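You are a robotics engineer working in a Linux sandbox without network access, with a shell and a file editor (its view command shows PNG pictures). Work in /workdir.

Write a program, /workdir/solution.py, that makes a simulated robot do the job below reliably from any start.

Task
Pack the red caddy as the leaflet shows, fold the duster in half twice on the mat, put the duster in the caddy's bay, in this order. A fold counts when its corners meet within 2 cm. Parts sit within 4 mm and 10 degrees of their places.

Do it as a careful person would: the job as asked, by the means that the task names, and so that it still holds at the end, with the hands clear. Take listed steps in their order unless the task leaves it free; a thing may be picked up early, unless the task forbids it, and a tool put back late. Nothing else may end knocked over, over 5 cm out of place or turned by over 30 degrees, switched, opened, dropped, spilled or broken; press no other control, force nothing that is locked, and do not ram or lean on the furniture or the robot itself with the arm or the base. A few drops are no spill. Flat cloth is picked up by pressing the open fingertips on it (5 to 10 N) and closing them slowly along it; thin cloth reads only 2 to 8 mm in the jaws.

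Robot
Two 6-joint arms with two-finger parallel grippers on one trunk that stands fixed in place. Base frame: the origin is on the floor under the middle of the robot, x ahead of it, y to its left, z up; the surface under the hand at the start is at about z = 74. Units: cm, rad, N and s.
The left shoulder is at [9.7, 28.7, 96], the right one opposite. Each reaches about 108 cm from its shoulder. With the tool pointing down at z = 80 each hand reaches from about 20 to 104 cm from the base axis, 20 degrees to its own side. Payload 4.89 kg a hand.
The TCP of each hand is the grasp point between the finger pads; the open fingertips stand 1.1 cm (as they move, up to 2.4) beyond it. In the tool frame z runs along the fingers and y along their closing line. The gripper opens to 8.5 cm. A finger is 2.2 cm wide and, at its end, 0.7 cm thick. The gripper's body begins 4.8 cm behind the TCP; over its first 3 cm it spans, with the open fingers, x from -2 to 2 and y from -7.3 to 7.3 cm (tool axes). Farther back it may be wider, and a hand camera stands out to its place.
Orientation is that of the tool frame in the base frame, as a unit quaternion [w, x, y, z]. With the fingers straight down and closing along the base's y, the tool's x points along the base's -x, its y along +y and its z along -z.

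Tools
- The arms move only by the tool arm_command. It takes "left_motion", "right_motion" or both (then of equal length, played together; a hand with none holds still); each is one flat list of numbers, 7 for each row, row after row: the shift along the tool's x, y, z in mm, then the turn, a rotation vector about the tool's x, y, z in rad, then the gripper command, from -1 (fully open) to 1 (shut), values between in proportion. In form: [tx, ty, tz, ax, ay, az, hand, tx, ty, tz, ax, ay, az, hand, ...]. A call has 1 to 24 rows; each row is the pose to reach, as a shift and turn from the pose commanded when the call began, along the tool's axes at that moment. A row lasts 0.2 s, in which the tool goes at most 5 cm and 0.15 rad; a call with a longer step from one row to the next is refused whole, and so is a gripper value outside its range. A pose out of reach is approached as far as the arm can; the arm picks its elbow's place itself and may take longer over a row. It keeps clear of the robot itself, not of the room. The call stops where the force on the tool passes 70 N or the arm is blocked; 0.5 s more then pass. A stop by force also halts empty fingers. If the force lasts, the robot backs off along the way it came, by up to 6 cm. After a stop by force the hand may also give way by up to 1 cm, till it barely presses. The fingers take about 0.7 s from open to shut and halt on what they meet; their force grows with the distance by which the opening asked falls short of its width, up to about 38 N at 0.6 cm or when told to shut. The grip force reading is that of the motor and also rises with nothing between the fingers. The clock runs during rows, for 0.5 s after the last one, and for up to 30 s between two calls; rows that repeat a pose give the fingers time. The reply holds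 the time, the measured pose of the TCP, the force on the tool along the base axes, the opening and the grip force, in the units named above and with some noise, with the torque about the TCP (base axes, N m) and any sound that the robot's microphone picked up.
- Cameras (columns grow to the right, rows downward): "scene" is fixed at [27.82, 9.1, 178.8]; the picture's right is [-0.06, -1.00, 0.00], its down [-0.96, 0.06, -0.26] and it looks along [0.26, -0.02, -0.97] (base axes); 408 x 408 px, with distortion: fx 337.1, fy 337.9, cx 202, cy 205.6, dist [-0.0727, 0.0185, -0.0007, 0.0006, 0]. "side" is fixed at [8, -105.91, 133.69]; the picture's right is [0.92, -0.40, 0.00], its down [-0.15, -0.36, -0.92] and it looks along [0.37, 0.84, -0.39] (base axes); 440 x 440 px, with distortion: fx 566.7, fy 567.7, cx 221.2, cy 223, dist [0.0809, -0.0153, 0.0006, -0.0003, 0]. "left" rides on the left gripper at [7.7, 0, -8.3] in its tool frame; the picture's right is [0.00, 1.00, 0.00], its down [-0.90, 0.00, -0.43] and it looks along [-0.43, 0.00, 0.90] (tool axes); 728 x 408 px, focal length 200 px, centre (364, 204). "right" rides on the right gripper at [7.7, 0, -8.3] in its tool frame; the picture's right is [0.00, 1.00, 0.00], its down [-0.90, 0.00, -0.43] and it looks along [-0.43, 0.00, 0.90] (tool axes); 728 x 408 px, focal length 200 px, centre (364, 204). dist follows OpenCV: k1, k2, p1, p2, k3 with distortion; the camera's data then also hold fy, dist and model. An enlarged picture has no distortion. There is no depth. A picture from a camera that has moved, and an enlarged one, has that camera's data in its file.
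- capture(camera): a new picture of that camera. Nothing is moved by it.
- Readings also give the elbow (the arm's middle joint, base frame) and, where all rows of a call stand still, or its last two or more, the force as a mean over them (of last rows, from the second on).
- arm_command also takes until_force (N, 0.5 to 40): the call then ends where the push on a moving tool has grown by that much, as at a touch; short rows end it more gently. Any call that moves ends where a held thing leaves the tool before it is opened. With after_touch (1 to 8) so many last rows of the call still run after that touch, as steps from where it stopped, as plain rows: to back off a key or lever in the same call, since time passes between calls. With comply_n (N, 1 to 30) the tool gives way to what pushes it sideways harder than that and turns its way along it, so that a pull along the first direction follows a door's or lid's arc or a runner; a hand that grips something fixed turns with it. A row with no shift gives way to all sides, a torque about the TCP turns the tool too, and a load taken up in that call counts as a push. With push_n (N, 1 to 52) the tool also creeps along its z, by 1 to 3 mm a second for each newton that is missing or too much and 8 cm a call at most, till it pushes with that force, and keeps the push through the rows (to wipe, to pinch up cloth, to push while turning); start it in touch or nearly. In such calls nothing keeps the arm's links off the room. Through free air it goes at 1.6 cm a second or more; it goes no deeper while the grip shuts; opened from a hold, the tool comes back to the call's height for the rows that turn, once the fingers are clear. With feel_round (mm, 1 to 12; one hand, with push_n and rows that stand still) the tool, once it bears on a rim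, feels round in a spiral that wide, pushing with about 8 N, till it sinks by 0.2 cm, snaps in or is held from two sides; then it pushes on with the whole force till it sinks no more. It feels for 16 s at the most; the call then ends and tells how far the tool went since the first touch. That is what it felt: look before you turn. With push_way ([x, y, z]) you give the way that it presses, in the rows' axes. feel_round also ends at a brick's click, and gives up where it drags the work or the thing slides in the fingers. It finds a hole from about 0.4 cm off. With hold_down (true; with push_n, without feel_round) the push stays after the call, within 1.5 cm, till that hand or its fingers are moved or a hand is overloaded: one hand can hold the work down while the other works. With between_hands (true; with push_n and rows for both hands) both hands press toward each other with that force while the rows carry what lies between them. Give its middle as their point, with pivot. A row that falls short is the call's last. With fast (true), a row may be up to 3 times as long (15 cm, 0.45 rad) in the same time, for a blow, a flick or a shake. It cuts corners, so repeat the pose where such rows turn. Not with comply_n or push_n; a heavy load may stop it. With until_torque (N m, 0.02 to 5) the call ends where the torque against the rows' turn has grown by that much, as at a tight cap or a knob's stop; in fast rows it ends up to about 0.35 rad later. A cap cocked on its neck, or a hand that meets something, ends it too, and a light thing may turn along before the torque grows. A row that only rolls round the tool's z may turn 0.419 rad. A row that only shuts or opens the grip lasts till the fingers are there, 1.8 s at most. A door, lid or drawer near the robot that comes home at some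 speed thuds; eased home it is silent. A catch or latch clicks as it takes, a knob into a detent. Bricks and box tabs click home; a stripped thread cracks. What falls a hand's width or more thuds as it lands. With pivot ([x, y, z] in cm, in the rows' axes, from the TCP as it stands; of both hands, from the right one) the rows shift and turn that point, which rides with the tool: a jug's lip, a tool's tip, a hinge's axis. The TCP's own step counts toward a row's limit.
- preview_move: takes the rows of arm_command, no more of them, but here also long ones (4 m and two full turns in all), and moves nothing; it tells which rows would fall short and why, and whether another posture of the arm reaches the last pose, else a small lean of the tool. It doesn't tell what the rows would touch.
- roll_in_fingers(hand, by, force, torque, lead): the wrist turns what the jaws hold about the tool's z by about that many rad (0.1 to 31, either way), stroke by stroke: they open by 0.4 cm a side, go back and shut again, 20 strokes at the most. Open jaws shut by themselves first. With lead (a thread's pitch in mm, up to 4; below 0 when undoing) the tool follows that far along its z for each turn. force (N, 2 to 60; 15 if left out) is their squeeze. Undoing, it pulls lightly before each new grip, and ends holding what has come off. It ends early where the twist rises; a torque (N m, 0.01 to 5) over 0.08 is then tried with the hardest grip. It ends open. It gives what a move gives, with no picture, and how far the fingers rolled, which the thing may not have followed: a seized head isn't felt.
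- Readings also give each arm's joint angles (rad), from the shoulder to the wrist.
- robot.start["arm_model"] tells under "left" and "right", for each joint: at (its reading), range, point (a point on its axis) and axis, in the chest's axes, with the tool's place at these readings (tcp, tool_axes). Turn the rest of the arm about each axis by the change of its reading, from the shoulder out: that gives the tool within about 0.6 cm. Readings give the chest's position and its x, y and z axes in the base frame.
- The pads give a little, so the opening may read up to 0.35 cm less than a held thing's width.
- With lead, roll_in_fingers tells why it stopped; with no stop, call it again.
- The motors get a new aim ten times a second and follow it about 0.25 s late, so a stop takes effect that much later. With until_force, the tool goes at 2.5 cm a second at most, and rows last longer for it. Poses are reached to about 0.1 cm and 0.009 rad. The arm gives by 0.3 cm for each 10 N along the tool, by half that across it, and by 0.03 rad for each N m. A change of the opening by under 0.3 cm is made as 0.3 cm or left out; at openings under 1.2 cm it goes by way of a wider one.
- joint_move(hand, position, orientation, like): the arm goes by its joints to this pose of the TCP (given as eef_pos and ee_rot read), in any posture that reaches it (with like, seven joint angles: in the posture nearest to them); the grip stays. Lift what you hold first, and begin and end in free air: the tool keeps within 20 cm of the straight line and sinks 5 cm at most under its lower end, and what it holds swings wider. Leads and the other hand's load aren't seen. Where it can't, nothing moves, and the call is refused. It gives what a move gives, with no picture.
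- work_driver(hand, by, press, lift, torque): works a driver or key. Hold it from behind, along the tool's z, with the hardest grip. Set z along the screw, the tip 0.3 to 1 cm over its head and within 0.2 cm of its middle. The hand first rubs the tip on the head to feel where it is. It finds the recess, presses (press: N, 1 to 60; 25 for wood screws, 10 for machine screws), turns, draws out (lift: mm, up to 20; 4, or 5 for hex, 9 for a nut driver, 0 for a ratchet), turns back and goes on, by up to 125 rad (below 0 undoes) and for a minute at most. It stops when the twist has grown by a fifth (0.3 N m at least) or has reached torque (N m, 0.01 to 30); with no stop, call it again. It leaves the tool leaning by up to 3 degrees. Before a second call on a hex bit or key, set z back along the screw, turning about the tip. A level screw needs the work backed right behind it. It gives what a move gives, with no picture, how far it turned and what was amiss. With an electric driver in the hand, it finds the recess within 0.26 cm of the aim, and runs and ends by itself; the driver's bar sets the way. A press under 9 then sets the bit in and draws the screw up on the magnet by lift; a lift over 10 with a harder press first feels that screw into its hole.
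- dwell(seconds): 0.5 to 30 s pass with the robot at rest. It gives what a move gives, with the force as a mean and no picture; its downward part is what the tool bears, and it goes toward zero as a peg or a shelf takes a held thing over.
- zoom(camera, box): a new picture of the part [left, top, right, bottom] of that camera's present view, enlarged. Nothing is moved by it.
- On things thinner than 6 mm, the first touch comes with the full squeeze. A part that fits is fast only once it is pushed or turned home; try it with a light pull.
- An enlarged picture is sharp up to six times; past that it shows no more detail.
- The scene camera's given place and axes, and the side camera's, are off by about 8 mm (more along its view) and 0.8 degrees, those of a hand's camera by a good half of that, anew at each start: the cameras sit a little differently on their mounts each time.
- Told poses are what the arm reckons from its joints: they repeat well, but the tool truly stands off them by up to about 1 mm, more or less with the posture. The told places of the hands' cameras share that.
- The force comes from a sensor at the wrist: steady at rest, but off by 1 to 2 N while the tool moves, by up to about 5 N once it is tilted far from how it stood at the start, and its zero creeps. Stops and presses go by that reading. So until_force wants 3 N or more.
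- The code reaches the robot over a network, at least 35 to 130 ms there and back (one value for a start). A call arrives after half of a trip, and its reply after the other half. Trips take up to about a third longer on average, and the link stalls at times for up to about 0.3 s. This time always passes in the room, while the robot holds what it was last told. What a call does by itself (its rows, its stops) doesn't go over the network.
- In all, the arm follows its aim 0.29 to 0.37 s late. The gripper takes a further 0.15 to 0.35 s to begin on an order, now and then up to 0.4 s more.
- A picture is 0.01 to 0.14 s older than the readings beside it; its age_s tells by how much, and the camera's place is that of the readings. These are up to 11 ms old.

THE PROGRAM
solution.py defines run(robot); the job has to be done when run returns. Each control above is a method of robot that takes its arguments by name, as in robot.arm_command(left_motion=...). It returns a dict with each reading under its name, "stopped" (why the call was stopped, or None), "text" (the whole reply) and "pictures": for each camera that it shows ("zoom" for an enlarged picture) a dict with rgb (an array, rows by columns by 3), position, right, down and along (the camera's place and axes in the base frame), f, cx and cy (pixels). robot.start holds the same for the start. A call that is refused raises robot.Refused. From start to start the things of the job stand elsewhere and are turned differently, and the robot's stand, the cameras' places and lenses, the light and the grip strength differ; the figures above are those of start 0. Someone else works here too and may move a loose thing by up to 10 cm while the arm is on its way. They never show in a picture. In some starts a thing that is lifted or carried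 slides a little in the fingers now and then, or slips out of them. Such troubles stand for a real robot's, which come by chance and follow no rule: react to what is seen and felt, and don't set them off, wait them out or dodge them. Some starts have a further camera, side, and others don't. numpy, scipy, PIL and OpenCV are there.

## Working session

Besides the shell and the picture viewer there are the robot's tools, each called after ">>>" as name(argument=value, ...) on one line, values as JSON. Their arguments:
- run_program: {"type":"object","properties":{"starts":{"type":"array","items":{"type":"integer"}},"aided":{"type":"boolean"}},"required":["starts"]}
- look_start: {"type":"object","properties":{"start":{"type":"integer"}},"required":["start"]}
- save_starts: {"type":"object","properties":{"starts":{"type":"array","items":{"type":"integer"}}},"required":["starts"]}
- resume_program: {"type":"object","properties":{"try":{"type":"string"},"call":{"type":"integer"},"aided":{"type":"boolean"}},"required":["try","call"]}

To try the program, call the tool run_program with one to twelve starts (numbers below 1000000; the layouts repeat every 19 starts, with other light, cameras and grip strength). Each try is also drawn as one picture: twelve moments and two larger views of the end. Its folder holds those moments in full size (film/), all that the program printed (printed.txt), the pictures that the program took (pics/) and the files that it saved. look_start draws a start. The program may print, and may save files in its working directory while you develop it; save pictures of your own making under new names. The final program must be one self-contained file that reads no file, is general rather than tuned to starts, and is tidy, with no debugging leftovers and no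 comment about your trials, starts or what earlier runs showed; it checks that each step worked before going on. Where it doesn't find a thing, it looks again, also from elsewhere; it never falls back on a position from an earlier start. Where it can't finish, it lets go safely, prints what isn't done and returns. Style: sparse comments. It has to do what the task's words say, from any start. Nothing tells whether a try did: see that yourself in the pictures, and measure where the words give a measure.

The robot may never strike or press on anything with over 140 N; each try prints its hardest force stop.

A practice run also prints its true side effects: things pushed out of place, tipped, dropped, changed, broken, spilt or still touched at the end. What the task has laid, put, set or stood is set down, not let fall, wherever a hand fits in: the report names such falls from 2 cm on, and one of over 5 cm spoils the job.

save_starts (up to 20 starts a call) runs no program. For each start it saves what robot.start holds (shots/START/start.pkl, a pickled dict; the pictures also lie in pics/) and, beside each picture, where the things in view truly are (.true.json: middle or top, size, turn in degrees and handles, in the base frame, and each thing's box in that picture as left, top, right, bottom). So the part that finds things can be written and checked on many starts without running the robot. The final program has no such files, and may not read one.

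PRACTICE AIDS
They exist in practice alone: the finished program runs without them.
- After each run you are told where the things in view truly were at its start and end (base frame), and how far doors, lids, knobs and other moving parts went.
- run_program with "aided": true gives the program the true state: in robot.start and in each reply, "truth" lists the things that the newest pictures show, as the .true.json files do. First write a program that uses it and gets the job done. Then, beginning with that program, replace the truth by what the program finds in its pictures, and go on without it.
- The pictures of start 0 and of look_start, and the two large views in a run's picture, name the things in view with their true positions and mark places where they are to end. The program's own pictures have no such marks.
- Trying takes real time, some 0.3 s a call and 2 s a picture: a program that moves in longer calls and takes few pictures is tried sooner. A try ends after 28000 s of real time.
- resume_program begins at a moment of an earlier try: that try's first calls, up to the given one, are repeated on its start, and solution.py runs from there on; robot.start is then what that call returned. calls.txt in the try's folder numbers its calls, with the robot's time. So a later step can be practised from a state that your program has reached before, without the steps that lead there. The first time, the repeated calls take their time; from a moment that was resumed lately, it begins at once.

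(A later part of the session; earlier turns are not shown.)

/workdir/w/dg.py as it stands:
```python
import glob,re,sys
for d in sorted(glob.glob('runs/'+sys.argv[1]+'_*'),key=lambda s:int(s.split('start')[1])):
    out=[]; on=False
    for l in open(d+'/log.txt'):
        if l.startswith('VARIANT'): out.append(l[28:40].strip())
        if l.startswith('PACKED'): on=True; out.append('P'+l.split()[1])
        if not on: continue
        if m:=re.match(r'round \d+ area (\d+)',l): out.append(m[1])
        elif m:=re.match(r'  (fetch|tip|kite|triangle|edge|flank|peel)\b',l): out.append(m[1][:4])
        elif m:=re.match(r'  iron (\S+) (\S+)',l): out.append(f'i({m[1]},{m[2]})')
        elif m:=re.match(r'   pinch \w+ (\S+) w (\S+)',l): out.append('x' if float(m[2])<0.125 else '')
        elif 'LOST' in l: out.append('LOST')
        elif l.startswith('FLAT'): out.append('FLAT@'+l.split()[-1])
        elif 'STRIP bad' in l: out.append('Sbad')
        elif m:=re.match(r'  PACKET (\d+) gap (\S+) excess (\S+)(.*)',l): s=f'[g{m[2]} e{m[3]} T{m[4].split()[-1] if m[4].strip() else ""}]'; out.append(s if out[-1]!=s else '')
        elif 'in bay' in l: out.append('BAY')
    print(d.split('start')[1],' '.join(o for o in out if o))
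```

```bash
cd /workdir; python3 w/dg.py 128 | cut -c1-420
```

```text
116 P228.5 190 fetc 317 tip 257 kite 379 kite 291 flan 301 kite 367 tria x x 616 edge 759 i(0.5,0.8) 768 FLAT@612.4 252 peel 406 kite 317 kite 292 flan 294 kite 356 tria x 376 tria 572 edge 670 FLAT@1038.8 [g0.0 e1.13 T3.8] BAY [g2.3 e0.51 T3.6]
118 P317.7 185 fetc 271 kite 344 tria x 575 edge 656 edge 767 i(0.3,0.7) 772 FLAT@582.5 [g1.8 e0.65 T1.8] [g1.8 e0.66 T1.8] [g1.7 e0.65 T1.8] BAY [g3.0 e0.75 T3.5] 192 fetc 195 tip 342 kite 346 tria 746 FLAT@912.7 [g2.4 e0.66 T1.9] [g1.0 e0.77 T1.9] BAY [g5.6 e0.79 T2.2]
119 P334.9 213 fetc 242 tip 379 kite 349 tria x x 634 edge 746 i(1.2,1.3) 752 i(1.1,1.2) 761 i(0.5,2.7) 768 edge 761 i(0.3,0.8) 769 FLAT@681.1 [g0.1 e2.09 T6.3] 222 peel 305 kite 408 tria 709 i(1.1,1.2) 715 i(1.4,0.7) 748 i(1.0,1.0) 765 FLAT@971.7 [g0.0 e2.29 T5.7] BAY [g4.7 e1.79 T5.4]
122 P402.8 182 fetc 165 tip 351 kite 372 tria 750 i(0.7,0.8) 760 FLAT@583.1 [g2.1 e1.25 T3.1] [g0.0 e1.15 T3.0] BAY [g3.9 e1.48 T4.7] 200 fetc 277 kite 246 kite 256 fetc 252 tip 315 kite 234 fetc 286 kite 530 edge 748 FLAT@1065.0 [g3.9 e1.41 T4.1] BAY [g4.9 e1.05 T3.6]
123 P276.3 206 fetc 191 tip 347 kite 364 kite 323 flan 322 kite 341 tria x 652 edge 703 i(0.9,2.3) 730 i(0.8,2.1) 763 i(0.3,2.1) 765 edge 716 i(1.4,2.9) 727 i(1.3,2.7) 755 i(0.6,2.0) 759 edge 742 i(0.6,2.2) 767 i(0.2,1.9) 766 i(0.2,1.9) 767 edge 754 i(0.2,2.3) 754 i(0.2,2.3) 756 i(0.4,1.9) 764 flan 378 kite x 322
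124 P320.7 207 fetc 179 tip x 351 kite 384 tria 755 FLAT@494.4 [g3.9 e1.26 T3.7] 214 peel 328 kite 297 kite 347 tria x 699 i(2.0,1.2) 737 i(1.7,0.9) 757 i(0.9,0.5) 760 FLAT@831.5 [g3.7 e1.40 T3.3] BAY [g4.4 e0.75 T4.1] 200 fetc 292 kite 237
125 P239.2 210 fetc 322 kite 346 tria x 558 edge 769 i(0.3,1.1) 772 FLAT@452.8 [g1.4 e0.74 T3.1] BAY [g2.5 e-0.04 T3.1] 173 fetc 292 tip 288 kite 339 kite 318 flan 221 kite 236 kite 238 fetc 148 tip 316 kite 347 kite 373 tria x 709 FLAT@1047.3 Sbad BAY
127 
128 
129 P251.3 199 fetc 301 kite 366 tria x 692 edge x 695 i(1.7,1.1) 713 i(1.6,0.7) 765 FLAT@496.1 [g2.3 e0.51 T2.8] [g1.6 e0.49 T2.1] [g0.9 e0.42 T2.0] BAY [g1.6 e0.21 T2.0] 180 fetc 271 tip 273 kite 347 tria 762 i(0.3,0.8) 766 FLAT@826.3 [g2.2 e0.74 T3.2] [g2.2 e0.75 T3.2] BAY [g3.0 e0.78 T3.4] 190 fetc 297 kite 435
130 P448.3 219 fetc 205 tip 427 kite 393 tria x x x 658 i(2.7,1.2) 677 edge 768 i(0.5,1.0) 773 FLAT@721.5 [g3.0 e3.87 T9.4] BAY [g3.6 e3.37 T10.9] 215 fetc 279 tip 276 kite 212 fetc 254 tip 337 kite x 346
131 P263.2 211 fetc 263 kite 329 fetc 304 tip x 318 kite 358 tria 761 FLAT@516.4 [g1.6 e0.53 T1.7] [g0.0 e0.44 T1.2] BAY [g0.8 e0.07 T1.4] 183 fetc 290 kite 236 fetc 338 kite 370 tria x x 561 edge x 649 i(2.2,1.2) 709 i(0.9,0.9) 736 i(1.0,0.6) 749 FLAT@1017.2 [g2.0 e0.96 T2.4] [g1.6 e0.80 T2.1] [g1.1 e0.59 T1.6] BAY [g1.6 e0.36 T1.8]
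```

```bash
cd /workdir; cat src/pack.py
```

```text
@lru_cache
def hand_points(width):
    """Points on the fingers, the gripper's body, the camera and the wrist, in the tool's frame."""
    half, tip, body = width / 2, tip_length(width), 4.5 + width / 3
    layers = [(z, 1.1, half + 0.1, half + 0.75) for z in (tip, tip - 1.2, -1.0)]
    layers += [(-2.4, 1.6, half, half + 1.8), (-3.6, 2, half, half + 2.8), (-4.8, 2, 0, body), (-7.8, 3.8, 0, body)]
    points = [(x, side * y, z) for z, thick, inner, outer in layers for side in (-1, 1) for x in (-thick, 0, thick)
              for y in np.linspace(inner, outer, int(outer - inner) + 2)]
    points += [(x, y, z) for x, z in ((4.5, -10), (5.6, -7.2), (7.7, -7.4), (9.9, -8.6)) for y in (-2.4, -0.8, 0.8, 2.4)]
    return np.array(points + [at(4.6 * heading(a), z) for a in np.arange(0, 6.2, 0.4) for z in (-10, -16, -22)])


def tilt(rot):
    return float(np.arccos(min(abs(rot[2, 2]), 1)))


class Grip:
    """How a part sits in the hand: its middle and its axes in the tool's frame."""

    def __init__(self, part, pos, rot, width):
        self.part, self.width = part, width
        self.offset, self.axes = rot.T @ (part.pos - pos), rot.T @ part.rot

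    def tool_for(self, pos, rot):
        tool = rot @ self.axes.T
        return pos - tool @ self.offset, tool

    def part_for(self, pos, rot):
        return pos + rot @ self.offset, rot @ self.axes


class Packer:
    TRAVEL = TABLE + 16

    def __init__(self, job):
        self.job, self.arm, self.camera = job, job.rig.right, job.hand_camera
        self.packed = []
        self.grip = None

    def go(self, *legs, **options):
        stopped = self.arm.follow(*legs, **options)
        if stopped:
            raise Failed(f'a move was stopped ({stopped})')

    def travel(self, pos, rot, width=None):
        """Goes to a pose over the top of everything on the table."""
        arm, height = self.arm, max(self.TRAVEL, pos[2])
        self.go(dict(pos=arm.within_reach(at(arm.pos, max(arm.pos[2], self.TRAVEL)), arm.rot, 0.3)),
                dict(pos=arm.within_reach(at(pos, height), rot, 0.3), rot=rot, width=width), dict(pos=pos), dict(count=1))

    def look_from_above(self, xy, height, yaw=None, width=None):
        yaw = self.job.caddy[2] if yaw is None else yaw
        pose = self.arm.leaning(at(xy, TABLE + height), tool_down(yaw), most=0.3)
        self.travel(self.arm.within_reach(pose['pos'], pose['rot']), pose['rot'], width)

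    def level(self, point):
        caddy = local(self.job.caddy, point)
        if outside(caddy, CADDY_SIZE) < 0:
            return TABLE + (FOAM_TOP if caddy[0] > 0.4 else BAY_FLOOR)
        return TABLE + (MAT_TOP if outside(local(self.job.mat, point), MAT_SIZE) < 0 else 0)

    def leaflet(self):
        mat = self.job.mat
        return [(np.r_[place(mat, [34.5 + height / 3, -5]), mat[2]], (30, 48), TABLE + height + 6) for height in range(0, 26, 6)]

    def obstacles(self, but, caddy=True):
        box = self.job.caddy
        walls = [((x, 0), (0.4, 20)) for x in (-17.8, 0.6, 17.8)] + [((0, y), (36, 0.4)) for y in (-9.8, 9.8)]
        return self.leaflet() + self.parts_around(but) + [(np.r_[place(box, xy), box[2]], size, TABLE + RIM_TOP) for xy, size in walls if caddy]

    def parts_around(self, but=None):
        found = []
        for part in PARTS:
            if part is not but and part.pos is not None:
                yaw = bearing(part.rot[:, np.abs(part.rot[2, :2]).argmin()])
                size = (np.abs(turn(-UP * yaw) @ part.rot) @ part.extent)[:2]
                found.append((np.r_[part.pos[:2], yaw], part.size if part.round and tilt(part.rot) < 0.2 else size,
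                              part.pos[2] + part.half_height(part.rot)))
        return found

    def seat(self, part):
        return place(self.job.caddy, at(part.pocket, TABLE + POCKET_FLOOR + part.height / 2))

    def calibrate(self):
        """Looks at the empty pockets from several sides, which gives the caddy's place and trues the hand camera."""
        job, pictures = self.job, []
        for xy, yaw in (((3, 6), 0.0), ((8, -4), 1.3), ((9, 3), -1.3), ((2, -7), 0.0)):
            self.look_from_above(place(job.caddy, xy), 16, job.caddy[2] + yaw, FULL_OPEN)
            pictures.append(self.camera.close_up(self.foam(1.5)).picture)
        caddy, fix, share = calibrate_on_pockets(pictures, job.caddy)
        log('calibrate', caddy.round(3), fix.round(3), round(share, 2))  #DBG
        if share < 0.35:
            raise Failed('the pockets were not recognised')
        job.caddy, self.camera.fix = caddy, fix

    def reaches(self, caddy):
        poses = [(place(caddy, at(part.pocket, TABLE + 8 + part.grip_height)), tool_down(caddy[2], 0.6 if part.height > 3 else 0.3))
                 for part in PARTS]
        return min(self.arm.slack(*pose) for pose in poses) > 1.5

    def nearest_workplace(self):
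        """The caddy's place if it is drawn in just as far as it takes to reach all pockets."""
        for pull in (0, *range(4, 16)):
            caddy = np.r_[place(self.job.caddy, (-pull, 0)), self.job.caddy[2]]
            if self.reaches(caddy):
                break
        return caddy

    def slide_caddy(self, goal):
        """Slides the caddy along the table by its near wall."""
        arm, job = self.arm, self.job
        for _ in range(4):
            way = at(goal - job.caddy, 0)
            if norm(way) < 2:
                return
            wall = place(job.caddy, (-CADDY_SIZE[0] / 2, 0, TABLE + 3.6))
            rot = min((tool_down(job.caddy[2] + side * np.pi / 2) for side in (1, -1)), key=lambda r: abs(arm.roll(wall, r)))
            self.travel(wall + 5 * UP, rot, 5.0)
            if not arm.move(wall, step=0.8, until_force=6):
                arm.move(width=0)
                arm.move(wall + way, step=0.8, hold=1)
                arm.move(width=3.0)
                job.caddy = job.caddy + way
            self.go(dict(pos=arm.pos + 8 * UP))
            job.find_caddy()
            log('slid', job.caddy, goal, arm.opening)  #DBG
        raise Failed('the caddy could not be slid')

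    def foam(self, margin=0.5):
        return place(self.job.caddy, block(FOAM_PLACE, np.array(FOAM_SIZE) / 2 + margin, TABLE + 2, TABLE + 3))

    def track_caddy(self, view):
        model = caddy_model([part for part in PARTS if part not in self.packed])
        for radius in (0.6, 2.0):
            pos, rot, share = fit(model, view, *lifted(self.job.caddy), radii=(radius, radius / 2, 0.25, 0.1))
            log(f'   caddy {(flattened(pos, rot) - self.job.caddy).round(3)} {share:.2f}')  #DBG
            if share > 0.3:
                self.caddy_is_at(flattened(pos, rot))
                return True
        return False

    def caddy_is_at(self, pose):
        self.job.caddy = pose
        for part in self.packed:
            part.pos = self.seat(part)

    def search(self, part, view, near, reach):
        for fallen in (False, True):
            pose = find_part(part, view, near, reach, self.level, self.leaflet(), fallen)
            if pose:
                part.pos, part.rot = pose
                if part.round and not fallen:
                    part.rot = part.rot @ turn(UP * (self.job.mat[2] - bearing(part.rot[:, 0])))
                return True
        return False

    def survey(self, parts):
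        """Looks for parts all over the mat and around it, from one place after another."""
        mat, missing = self.job.mat, list(parts)
        for xy in ((2, 0), (4, -26), (4, 18), (-12, -10), (8, -8)):
            self.look_from_above(place(mat, xy), 23, mat[2], 0.0)
            view = self.camera.close_up(place(mat, block(xy, (23, 25), TABLE, TABLE)))
            missing = [part for part in missing if not self.search(part, view, place(mat, xy), 26)]
            if not missing:
                return
        raise Failed(f'the {missing[0].name} was not found')

    def see(self, part, reach):
        return self.camera.close_up(part.pos + block((0, 0), [reach + max(part.extent) / 2] * 2, -part.height / 2, part.height / 2))

    def grips(self, part):
        """Ways to take the part as it lies, with their tool poses."""
        upright = tilt(part.rot) < 0.8
        if part.round and upright:
            ways = [(heading(self.job.caddy[2] + a), part.size[0]) for a in np.arange(12) * np.pi / 6]
        elif part.round:
            ways = [(side * np.cross(UP, part.rot[:, 2]), part.size[0]) for side in (1, -1)]
        else:
            ways = [(side * part.rot[:, k], part.size[k]) for k in (0, 1) for side in (1, -1)
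                    if part.size[k] < 6 and abs(part.rot[2, k]) < 0.7]
        contact = part.pos + part.rot[:, 2] * (part.grip_height + 1 - part.height / 2) * (part.height > 3)
        lowest = max(part.pos[2] - part.half_height(part.rot) + (part.grip_height if upright else 0.3), self.level(part.pos) + 0.15)
        for (closing, width), lean in product(ways, np.arange(-6, 7) * 0.15):
            rot = tool_down(bearing(closing) - np.pi / 2, lean)
            tip = contact + rot[:, 2]
            tip[2] = max(tip[2], lowest + 1.1 * abs(rot[2, 0]))
            yield tip - rot[:, 2] * tip_length(width), rot, width

    def plan(self, part, goal, yaws):
        """The plainest grip that reaches and has room both here and at the goal: its pose, width, opening and end yaw."""
        arm, options = self.arm, []
        for pos, rot, width in self.grips(part):
            grip = Grip(part, pos, rot, width)
            for yaw in yaws:
                end = grip.tool_for(goal, turn(UP * yaw))
                if min(arm.slack(p + UP * up, r) for p, r in ((pos, rot), end) for up in (0, 5)) > 1.2 and -end[1][2, 2] > 0.6:
                    rolls = np.abs([arm.roll(pos, rot), arm.roll(*end)])
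                    spin = norm(rotvec(end[1] @ rot.T)) + abs(wrap(bearing(end[1][:, 1]) - self.job.caddy[2], np.pi / 2))
                    cost = 2 * (tilt(rot) + tilt(end[1])) + 0.2 * rolls.sum() + 0.6 * spin + 0.3 * norm(rotvec(rot @ arm.rot.T))
                    if rolls.max() < 2.7:
                        options.append((cost, pos, rot, width, yaw, end))
        here, there = self.obstacles(part), self.obstacles(part, caddy=False)
        for margin, extra in ((0.8, 2.8), (0.4, 1.4), (-0.3, 1.0)):
            for _, pos, rot, width, yaw, end in sorted(options, key=lambda option: option[0]):
                start = pos + hand_points(width + extra) @ rot.T
                finish = end[0] + hand_points(width + 0.8) @ end[1].T
                if (room_left(start, here) > margin and room_left(finish, there) > min(margin, 0.5)
                        and start[:, 2].min() > self.level(pos) - 0.6 and finish[:, 2].min() > self.level(goal) - 0.6):
                    return pos, rot, width, width + extra, yaw
        return None

    def goal_for(self, part):
        """Where the part goes next: its pocket, or first a free place on the mat if it doesn't stand square."""
        caddy, mat = self.job.caddy, self.job.mat
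        if tilt(part.rot) < 0.08 and self.level(part.pos) < TABLE + 1:
            turns = np.arange(0, 6.2, np.pi / 6 if part.round else part.period)
            plan = self.plan(part, self.seat(part), caddy[2] + turns)
            if plan:
                return None, plan
        spots = [place(mat, [x, y, TABLE + MAT_TOP + part.height / 2]) for x in range(-11, 8, 3) for y in range(-12, 13, 3)]
        others = self.obstacles(part)
        for spot in sorted(spots, key=lambda spot: 0.1 * norm(spot - part.pos) - min(9, room_left(at(spot, TABLE), others)))[:6]:
            plan = self.plan(part, spot, mat[2] + np.arange(12) * np.pi / 6)
            if plan:
                return spot, plan
        raise Failed(f'no way to take the {part.name}')

    def approach(self, part):
        """Brings the open fingers round the part, following it if it has been moved."""
        arm = self.arm
        for _ in range(6):
            spot, (pos, rot, width, opening, yaw) = self.goal_for(part)
            rise = part.pos[2] + part.half_height(part.rot) + 2.5 + 1.1 * abs(rot[2, 0]) - (pos + rot[:, 2] * 2.4)[2]
            self.travel(arm.within_reach(pos + rise * UP, rot, 0.3), rot, opening)
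            expected = part.pos
            if not (self.search(part, self.see(part, 3), part.pos, 3) or self.search(part, self.camera.whole(), part.pos, 14)):
                self.survey([part])
            self.job.note('hover', part)  #DBG
            spot, (pos, aligned, width, opening, yaw) = self.goal_for(part)
            if norm(part.pos - expected) > 1.5 or norm(rotvec(aligned @ rot.T)) > 0.3:
                continue
            arm.move(arm.within_reach(pos + rise * UP, aligned, 0.3), aligned, opening, hold=1)
            if arm.move(pos, step=1.0, until_force=5):
                continue
            expected = part.pos
            on_foam = self.level(part.pos) > TABLE + 1
            part.pos, part.rot, share = best_fit(part.model, self.see(part, 2), part.pos, part.rot, 0.5 * rot[:, 0] * [1, 1, 0], 0,
                                                 (ASKEW if on_foam else FLAT) * [1, 1, 1, 1, 1, 0.01])
            self.job.note(f'down {share:.2f}', part)  #DBG
            if share > (0.3 if on_foam else 0.5) and norm(part.pos - expected) < 0.5:
                return spot, width, yaw
            arm.move(pos + rise * UP, step=2)
        raise Failed(f'the {part.name} could not be approached')

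    def take(self, part, width):
        self.arm.move(width=0)
        pos, rot = self.arm.measured()
        part.pos = part.pos - rot[:, 1] * ((part.pos - pos) @ rot[:, 1])
        if not part.round:
            part.rot = turn(UP * wrap(bearing(rot[:, 1]) - bearing(part.rot[:, np.abs(rot[:, 1] @ part.rot).argmax()]), np.pi)) @ part.rot
        self.grip = Grip(part, pos, rot, self.arm.opening)
        if abs(self.arm.opening - width) > 0.55:
            raise Failed(f'the {part.name} was not gripped squarely')

    def check_grip(self):
        """Measures how far the part has slid in the fingers."""
        grip, arm, part = self.grip, self.arm, self.grip.part
        tool = arm.measured()
        part.pos, part.rot = grip.part_for(*tool)
        if abs(arm.opening - grip.width) > 0.33:
            raise Failed(f'the {part.name} slipped')
        view, level = self.see(part, 1), tool_down(bearing(tool[1][:, 1]) - np.pi / 2)
        spread = np.array([0.004, 0.02, 1, 1e-4, 1e-4, 1e-4])
        pos, _, share = best_fit(part.model, view, part.pos - 0.6 * UP, part.rot, 0.7 * UP, 0, spread, level)
        log(f'   grip {(level.T @ (pos - part.pos)).round(2)} {share:.2f}')  #DBG
        if share < 0.3:
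            raise Failed(f'the {part.name} has turned in the fingers')
        part.pos, grip.offset = pos, tool[1].T @ (pos - tool[0])

    def carry(self, goal, yaw):
        """Takes the held part to just over the goal by the lowest way that has room."""
        grip, arm, part = self.grip, self.arm, self.grip.part
        end, rot = grip.tool_for(goal, turn(UP * yaw))
        body = grip.offset + block((0, 0), part.extent / 2, -part.height / 2, part.height / 2) @ grip.axes.T
        cloud = np.vstack([hand_points(round(grip.width, 1)), np.linspace(body, np.roll(body, 2, 0), 5).reshape(-1, 3)])
        low = max(TABLE + RIM_TOP + 1 - (body @ r.T)[:, 2].min() for r in (arm.rot, rot))
        obstacles, back = self.obstacles(part), -heading(self.job.mat[2])
        for rise, detour in product((0, 1.5, 3, 6, 9, 13), (0, 2, 4, 6, 8)):
            first, last = at(arm.pos, max(low + rise, arm.pos[2])), at(end, low + rise)
            legs = [dict(pos=first, step=1.5), dict(pos=first + detour * back, step=2.2),
                    dict(pos=last + detour * back, rot=rot, step=2.2), dict(pos=last, step=2.2), dict(count=1)]
            way = arm.path(*legs)[len(arm.line(**legs[0])) - 1:]
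            if room_left(np.array([p + cloud @ r.T for p, r, _ in way]), obstacles) > 0.45:
                break
        log(f'   route {rise} {detour}')  #DBG
        self.go(*legs)

    def insert(self, yaw):
        """Lowers the held part into its pocket, trying again a little aside while it meets the foam."""
        arm, part = self.arm, self.grip.part
        yaw -= self.job.caddy[2]
        for aside in [(0, 0), (0, 0)] + [size * heading(a)[:2] for size in (0.16, 0.32) for a in np.array([0, 4, 2, 6, 1, 5, 3, 7]) * np.pi / 4]:
            self.check_grip()
            if not self.track_caddy(self.camera.close_up(self.foam())):
                self.job.find_caddy()
                self.carry(self.seat(part), self.job.caddy[2] + yaw)
                continue
            pos, rot = self.grip.tool_for(self.seat(part) + at(aside, 0), turn(UP * (self.job.caddy[2] + yaw)))
            self.go(dict(pos=at(pos, max(arm.pos[2], pos[2] + 1.4)), rot=rot, step=1.0), dict(pos=pos + 1.4 * UP, step=1.0), dict(count=1))
            arm.move(pos - 0.15 * UP, step=0.17, until_force=3.5)
            self.job.note(f'touch {arm.pos[2] - pos[2]:.2f} F {arm.read("contact_force")} M {arm.read("torque")}', part)  #DBG
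            if arm.pos[2] - pos[2] < 0.55:
                return True
            self.go(dict(pos=pos + 1.6 * UP, step=0.8), dict(count=1))
        return False

    def let_go(self):
        arm, grip = self.arm, self.grip
        part, self.grip = grip.part, None
        part.pos, part.rot = grip.part_for(*arm.measured())
        arm.move(width=grip.width + 0.8)
        rise = max(6, part.pos[2] + part.half_height(part.rot) + 4.5 - arm.pos[2])
        arm.follow(dict(pos=arm.within_reach(arm.pos + rise * UP, arm.rot, 0.3), step=2.5), dict(count=1))

    def set_down(self):
        """Lowers whatever is in the hand until it rests on something, and lets go."""
        arm = self.arm
        if arm.opening > 0.3:
            depth = (arm.pos + hand_points(round(arm.opening, 1)) @ arm.rot.T)[:, 2].min() - TABLE
            arm.move(arm.pos - depth * UP, step=0.4, until_force=3.5)
        self.let_go()

    def is_seated(self, part, view):
        seat, rot = self.seat(part), turn(UP * self.job.caddy[2])
        model = part.model[part.model[:, 2] + part.height / 2 > FOAM_TOP - POCKET_FLOOR]
        pos, found, share = fit(model, view, seat, rot, radii=(0.6, 0.3, 0.2))
        log(f'   seated? {part.name} {norm(pos - seat):.2f} {share:.2f}')  #DBG
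        if 'spanner' in part.name:  #DBG
            a = fit(model, view, pos, found, ASKEW, radii=(0.6, 0.3, 0.2))  #DBG
            log('   askew', (a[0] - seat).round(2), round(tilt(a[1]), 3), round(a[2], 2))  #DBG
        return share > 0.6 and norm(pos - seat) < 0.29

    def pack(self, part):
        for _ in range(8):
            try:
                spot, width, yaw = self.approach(part)
                self.take(part, width)
                origin = part.pos, bearing(part.rot[:, 0])
                self.go(dict(pos=self.arm.pos + 1.5 * UP, step=1.0), dict(count=1))
                self.check_grip()
                self.carry(self.seat(part) if spot is None else spot, yaw)
                if spot is not None or not self.insert(yaw):
                    if spot is None:
                        self.carry(*origin)
                    self.set_down()
                    continue
                self.let_go()
                self.packed.append(part)
                view = self.camera.close_up(self.foam())
                self.track_caddy(view)
                self.job.note('left', part)  #DBG
                if self.is_seated(part, view):
                    return
                self.packed.remove(part)
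            except Failed as trouble:
                print(f'Trying again: {trouble}.')
                self.job.note(f'TROUBLE {trouble}', part)  #DBG
                if self.grip:
                    self.set_down()
                else:
                    self.survey([part])
        raise Failed(f'the {part.name} is not in its pocket')

    def pack_all(self):
        self.survey(PARTS)
        for _ in range(3):
            for part in PARTS:
                if part not in self.packed:
                    self.pack(part)
            self.look_from_above(place(self.job.caddy, (10, 0)), 17, self.job.caddy[2] + 0.6, FULL_OPEN)
            view = self.camera.close_up(self.foam(2))
            self.track_caddy(view)
            self.packed = [part for part in PARTS if self.is_seated(part, view)]
            if len(self.packed) == len(PARTS):
                return
        raise Failed('not all parts sit in their pockets')
```

```bash
cd /workdir; for s in 128 119 130; do echo == $s; grep -n -v "^round" runs/128_start$s/log.txt | cut -c1-190 | sed -n 1,32p; done; echo == 127; tail -42 runs/128_start127/log.txt | cut -c1-190
```

```text
== 128
1:VARIANT (1.15, 5.6)
2:calibrate [ 6.648e+01 -2.349e+01  1.000e-03] [ 0.004 -0.003  0.001  0.035 -0.552  0.155] 0.91
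3:   mat 1.754957
4:mat [ 6.41873512e+01  6.94744093e+00 -4.23938627e-02] home [ 67.1 -23.5   0. ]
5:      guess bulb carton 0.84 0.80 [74.6  6.6 77.3]
6:      guess bulb carton 0.69 0.80 [74.6  6.6 77.3]
7:      guess bulb carton 0.18 0.28 [74.7  3.3 77.3]
8:      guess brake fluid bottle 0.97 0.73 [75.2 17.5 78.4]
9:      guess brake fluid bottle 0.94 0.72 [75.2 17.5 78.4]
10:      guess brake fluid bottle 0.00 0.24 [55.  10.8 78.4]
11:      guess brake fluid bottle 0.00 0.28 [ 73.8 -15.3  81.9]
12:      guess brake fluid bottle 0.00 0.23 [64.4 -2.6 78.4]
13:      guess chain lube can 1.00 0.96 [74.2 -4.4 79.4]
14:      guess chain lube can 0.51 0.93 [74.2 -4.4 79.4]
15:      guess chain lube can 0.40 0.27 [63.8 16.5 79.4]
16:      guess chain lube can 0.28 0.27 [ 49.9 -14.9  79.2]
17:      guess chain lube can 0.19 0.24 [ 65.3 -14.7  79.2]
18:      guess tape roll 0.99 0.94 [64.7 18.  75.5]
19:      guess tape roll 0.47 0.29 [ 50.1 -15.5  75.3]
20:      guess tape roll 0.40 0.39 [75.1 -4.9 75.5]
21:      guess tape roll 0.33 0.39 [ 65.5 -15.4  75.2]
22:      guess tape roll 0.22 0.20 [ 81.3 -12.2  75. ]
23:      guess fuse carton 0.86 0.98 [53.8 -3.6 75.6]
24:      guess fuse carton 0.38 0.32 [51.5 -3.4 75.6]
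25:      guess fuse carton 0.28 0.98 [53.8 -3.6 75.6]
26:      guess patch tin 0.99 0.75 [64.2  7.  75.7]
27:      guess patch tin 0.29 0.27 [79.  18.4 75.7]
28:      guess patch tin 0.23 0.11 [61.6  7.1 75.7]
29:      guess box spanner 0.89 0.96 [54.4 12.4 75.5]
30:      guess box spanner 0.74 0.88 [ 79.8 -18.3  77.3]
31:      guess box spanner 0.62 0.54 [ 70.3 -20.3  77.3]
32:      guess box spanner 0.58 0.51 [ 79.1 -18.2  77.4]
== 119
1:VARIANT (1.1, 4.8)
2:calibrate [ 6.0213e+01 -2.8735e+01  2.0000e-03] [-0.003 -0.004  0.005  0.195 -0.414  0.396] 0.9
3:   mat 1.7264385
4:mat [6.05498058e+01 2.47693008e+00 1.38594048e-03] home [ 60.6 -29.    0. ]
5:      guess bulb carton 0.89 0.85 [70.9  2.4 77.3]
6:      guess bulb carton 0.68 0.84 [70.9  2.4 77.3]
7:      guess brake fluid bottle 1.00 0.80 [71.  13.4 78.4]
8:      guess brake fluid bottle 0.84 0.79 [71.  13.4 78.4]
9:      guess brake fluid bottle 0.00 0.22 [61.1 -7.2 78.4]
10:      guess brake fluid bottle 0.00 0.26 [51.6  5.9 78.4]
11:      guess brake fluid bottle 0.00 0.12 [50.   4.  78.4]
12:      guess chain lube can 1.00 0.96 [71.  -8.6 79.4]
13:      guess chain lube can 0.71 0.96 [71.  -8.6 79.4]
14:      guess chain lube can 0.35 0.25 [59.7 11.9 79.4]
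15:      guess chain lube can 0.23 0.25 [59.7 11.9 79.4]
16:      guess chain lube can 0.22 0.18 [ 59.1 -20.3  79.2]
17:      guess tape roll 1.00 0.96 [60.5 13.4 75.5]
18:      guess tape roll 0.43 0.35 [ 74.8 -19.2  77.3]
19:      guess tape roll 0.35 0.36 [ 59.2 -20.7  75.3]
20:      guess tape roll 0.28 0.15 [ 46.8 -20.8  75.3]
21:      guess tape roll 0.21 0.20 [ 60.7 -20.   75.3]
22:      guess fuse carton 0.98 0.98 [50.5 -8.6 75.6]
23:      guess fuse carton 0.22 0.44 [50.5 -7.9 75.6]
24:      guess patch tin 1.00 0.78 [60.5  2.4 75.7]
25:      guess patch tin 0.31 0.26 [75.7 15.  75.7]
26:      guess patch tin 0.23 0.13 [57.9  2.4 75.7]
27:      guess box spanner 0.89 0.99 [50.5  7.4 75.5]
28:      guess box spanner 0.61 0.81 [ 73.9 -21.6  77.3]
29:      guess box spanner 0.57 0.53 [ 65.4 -19.   77.4]
30:      guess box spanner 0.55 0.34 [ 70.6 -19.4  77.4]
31:      guess box spanner 0.51 0.49 [79.3 14.1 75. ]
32:      guess spark plug carton 0.95 0.78 [60.6 -8.6 75.6]
== 130
1:VARIANT (1.15, 5.6)
2:calibrate [ 6.1200e+01 -2.8579e+01  1.1000e-02] [-0.002 -0.004 -0.01  -0.391  0.234 -0.208] 0.88
3:   mat 1.7467823
4:mat [6.04394291e+01 2.66291232e+00 1.08521101e-03] home [ 61.1 -28.    0. ]
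5:      guess bulb carton 0.75 0.73 [70.9  2.6 77.3]
6:      guess bulb carton 0.60 0.70 [71.   2.6 77.3]
7:      guess brake fluid bottle 1.00 0.67 [70.9 13.6 78.4]
8:      guess brake fluid bottle 0.00 0.19 [60.9 -7.  78.4]
9:      guess brake fluid bottle 0.00 0.10 [48.6  5.2 78.4]
10:      guess brake fluid bottle 0.00 0.20 [52.   5.7 78.4]
11:      guess brake fluid bottle 0.79 0.68 [70.9 13.6 78.4]
12:      guess chain lube can 0.99 0.92 [70.9 -8.4 79.4]
13:      guess chain lube can 0.70 0.91 [70.9 -8.4 79.4]
14:      guess chain lube can 0.41 0.19 [60.3 13.3 79.4]
15:      guess chain lube can 0.18 0.22 [58.7 11.5 79.4]
16:      guess chain lube can 0.18 0.34 [69.2 -7.3 79.4]
17:      guess tape roll 1.00 0.97 [60.4 13.6 75.5]
18:      guess tape roll 0.43 0.40 [ 75.7 -18.9  77.3]
19:      guess tape roll 0.42 0.34 [ 76.  -19.   77.3]
20:      guess tape roll 0.34 0.27 [ 60.1 -20.8  75.3]
21:      guess tape roll 0.33 0.23 [ 44.7 -20.9  75.3]
22:      guess fuse carton 0.98 0.86 [50.4 -8.4 75.6]
23:      guess fuse carton 0.21 0.38 [51.1 -7.7 75.6]
24:      guess patch tin 1.00 0.61 [60.4  2.6 75.7]
25:      guess patch tin 0.31 0.20 [74.4 14.6 75.7]
26:      guess patch tin 0.23 0.12 [57.7  2.6 75.7]
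27:      guess box spanner 0.88 0.72 [50.4  7.6 75.5]
28:      guess box spanner 0.59 0.82 [ 75.  -20.9  77.3]
29:      guess box spanner 0.55 0.31 [ 65.3 -22.2  77.4]
30:      guess box spanner 0.53 0.52 [ 65.8 -17.8  79.1]
31:      guess box spanner 0.51 0.48 [61.  -8.2 75.5]
32:      guess spark plug carton 0.48 0.67 [60.4 -8.4 75.6]
== 127
      guess box spanner 0.45 0.58 [ 69.2 -18.4  75.5]
      guess box spanner 1.00 1.00 [ 68.6 -15.8  78.3]
      guess box spanner 0.63 0.67 [ 69.6 -13.6  75.7]
box span hover t 194.5 w 5.07 lean 0.75 [ 68.61 -15.77  78.3 ] [ 0.49  2.97 -2.8 ] -90.0 0
box span down 0.77 t 200.1 w 5.07 lean 0.75 [ 68.59 -15.68  78.3 ] [ 0.51  2.88 -2.8 ] -90.0 0
box span TROUBLE the box spanner was not gripped squarely t 202.1 w 0.0 lean 0.75 [ 68.59 -15.8   78.3 ] [ 0.51  3.   -2.8 ] -90.0 0
      guess box spanner 0.47 0.47 [ 68.3 -12.8  75.5]
      guess box spanner 1.00 1.00 [ 68.5 -15.4  78.3]
      guess box spanner 0.62 0.68 [ 69.7 -15.3  75.6]
box span hover t 206.9 w 5.11 lean 0.75 [ 68.52 -15.4   78.3 ] [ 0.58  2.6  -2.8 ] -90.0 0
box span down 0.83 t 212.3 w 5.11 lean 0.75 [ 68.59 -15.4   78.3 ] [ 0.51  2.6  -2.8 ] -90.0 0
box span TROUBLE the box spanner was not gripped squarely t 213.8 w 0.0 lean 0.75 [ 68.59 -15.44  78.3 ] [ 0.51  2.64 -2.8 ] -90.0 0
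      guess box spanner 0.51 0.63 [ 68.9 -12.8  75.5]
      guess box spanner 1.00 1.00 [ 68.5 -15.   78.3]
      guess box spanner 0.68 0.69 [ 69.5 -14.3  75.7]
box span hover t 218.7 w 5.07 lean 0.75 [ 68.53 -15.04  78.3 ] [ 0.57  2.24 -2.8 ] -90.0 0
box span down 0.84 t 224.1 w 5.07 lean 0.75 [ 68.58 -15.04  78.3 ] [ 0.52  2.24 -2.8 ] -90.0 0
box span TROUBLE the box spanner was not gripped squarely t 225.8 w 0.0 lean 0.75 [ 68.58 -15.11  78.3 ] [ 0.52  2.31 -2.8 ] -90.0 0
      guess box spanner 0.46 0.40 [ 67.6 -17.9  75.5]
      guess box spanner 1.00 1.00 [ 68.5 -15.1  78.3]
      guess box spanner 0.74 0.70 [ 69.6 -12.4  75.7]
box span hover t 230.1 w 5.14 lean 0.75 [ 68.54 -15.1   78.3 ] [ 0.56  2.3  -2.8 ] -90.0 0
box span down 0.67 t 235.5 w 5.14 lean 0.75 [ 68.6  -15.11  78.3 ] [ 0.5   2.31 -2.8 ] -90.0 0
box span TROUBLE the box spanner was not gripped squarely t 237.2 w 0.0 lean 0.75 [ 68.59 -15.17  78.3 ] [ 0.51  2.37 -2.8 ] -90.0 0
      guess box spanner 0.47 0.57 [ 68.5 -12.8  75.5]
      guess box spanner 1.00 1.00 [ 68.5 -15.2  78.3]
      guess box spanner 0.72 0.81 [ 69.4 -13.3  75.7]
box span hover t 242.2 w 5.11 lean 0.75 [ 68.51 -15.17  78.3 ] [ 0.59  2.37 -2.8 ] -90.0 0
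box span down 0.75 t 247.5 w 5.11 lean 0.75 [ 68.58 -15.17  78.3 ] [ 0.52  2.37 -2.8 ] -90.0 0
box span TROUBLE the box spanner was not gripped squarely t 249.5 w 0.0 lean 0.75 [ 68.58 -15.18  78.3 ] [ 0.52  2.38 -2.8 ] -90.0 0
      guess box spanner 0.47 0.41 [ 67.7 -17.8  75.5]
      guess box spanner 1.00 1.00 [ 68.5 -15.2  78.3]
      guess box spanner 0.73 0.84 [ 69.6 -13.4  75.7]
box span hover t 254.3 w 5.14 lean 0.75 [ 68.49 -15.18  78.3 ] [ 0.61  2.38 -2.8 ] -90.0 0
box span down 0.78 t 259.8 w 5.14 lean 0.75 [ 68.58 -15.18  78.3 ] [ 0.52  2.38 -2.8 ] -90.0 0
box span TROUBLE the box spanner was not gripped squarely t 261.4 w 0.0 lean 0.75 [ 68.58 -15.23  78.3 ] [ 0.52  2.43 -2.8 ] -90.0 0
      guess box spanner 0.48 0.69 [ 68.8 -12.8  75.5]
      guess box spanner 1.00 1.00 [ 68.5 -15.2  78.3]
      guess box spanner 0.71 0.70 [ 69.6 -13.5  75.7]
box span hover t 266.2 w 5.07 lean 0.75 [ 68.52 -15.23  78.3 ] [ 0.58  2.43 -2.8 ] -90.0 0
box span down 0.73 t 271.7 w 5.07 lean 0.75 [ 68.61 -15.23  78.3 ] [ 0.49  2.43 -2.8 ] -90.0 0
box span TROUBLE the box spanner was not gripped squarely t 273.8 w 0.0 lean 0.75 [ 68.61 -15.25  78.3 ] [ 0.49  2.45 -2.8 ] -90.0 0
```

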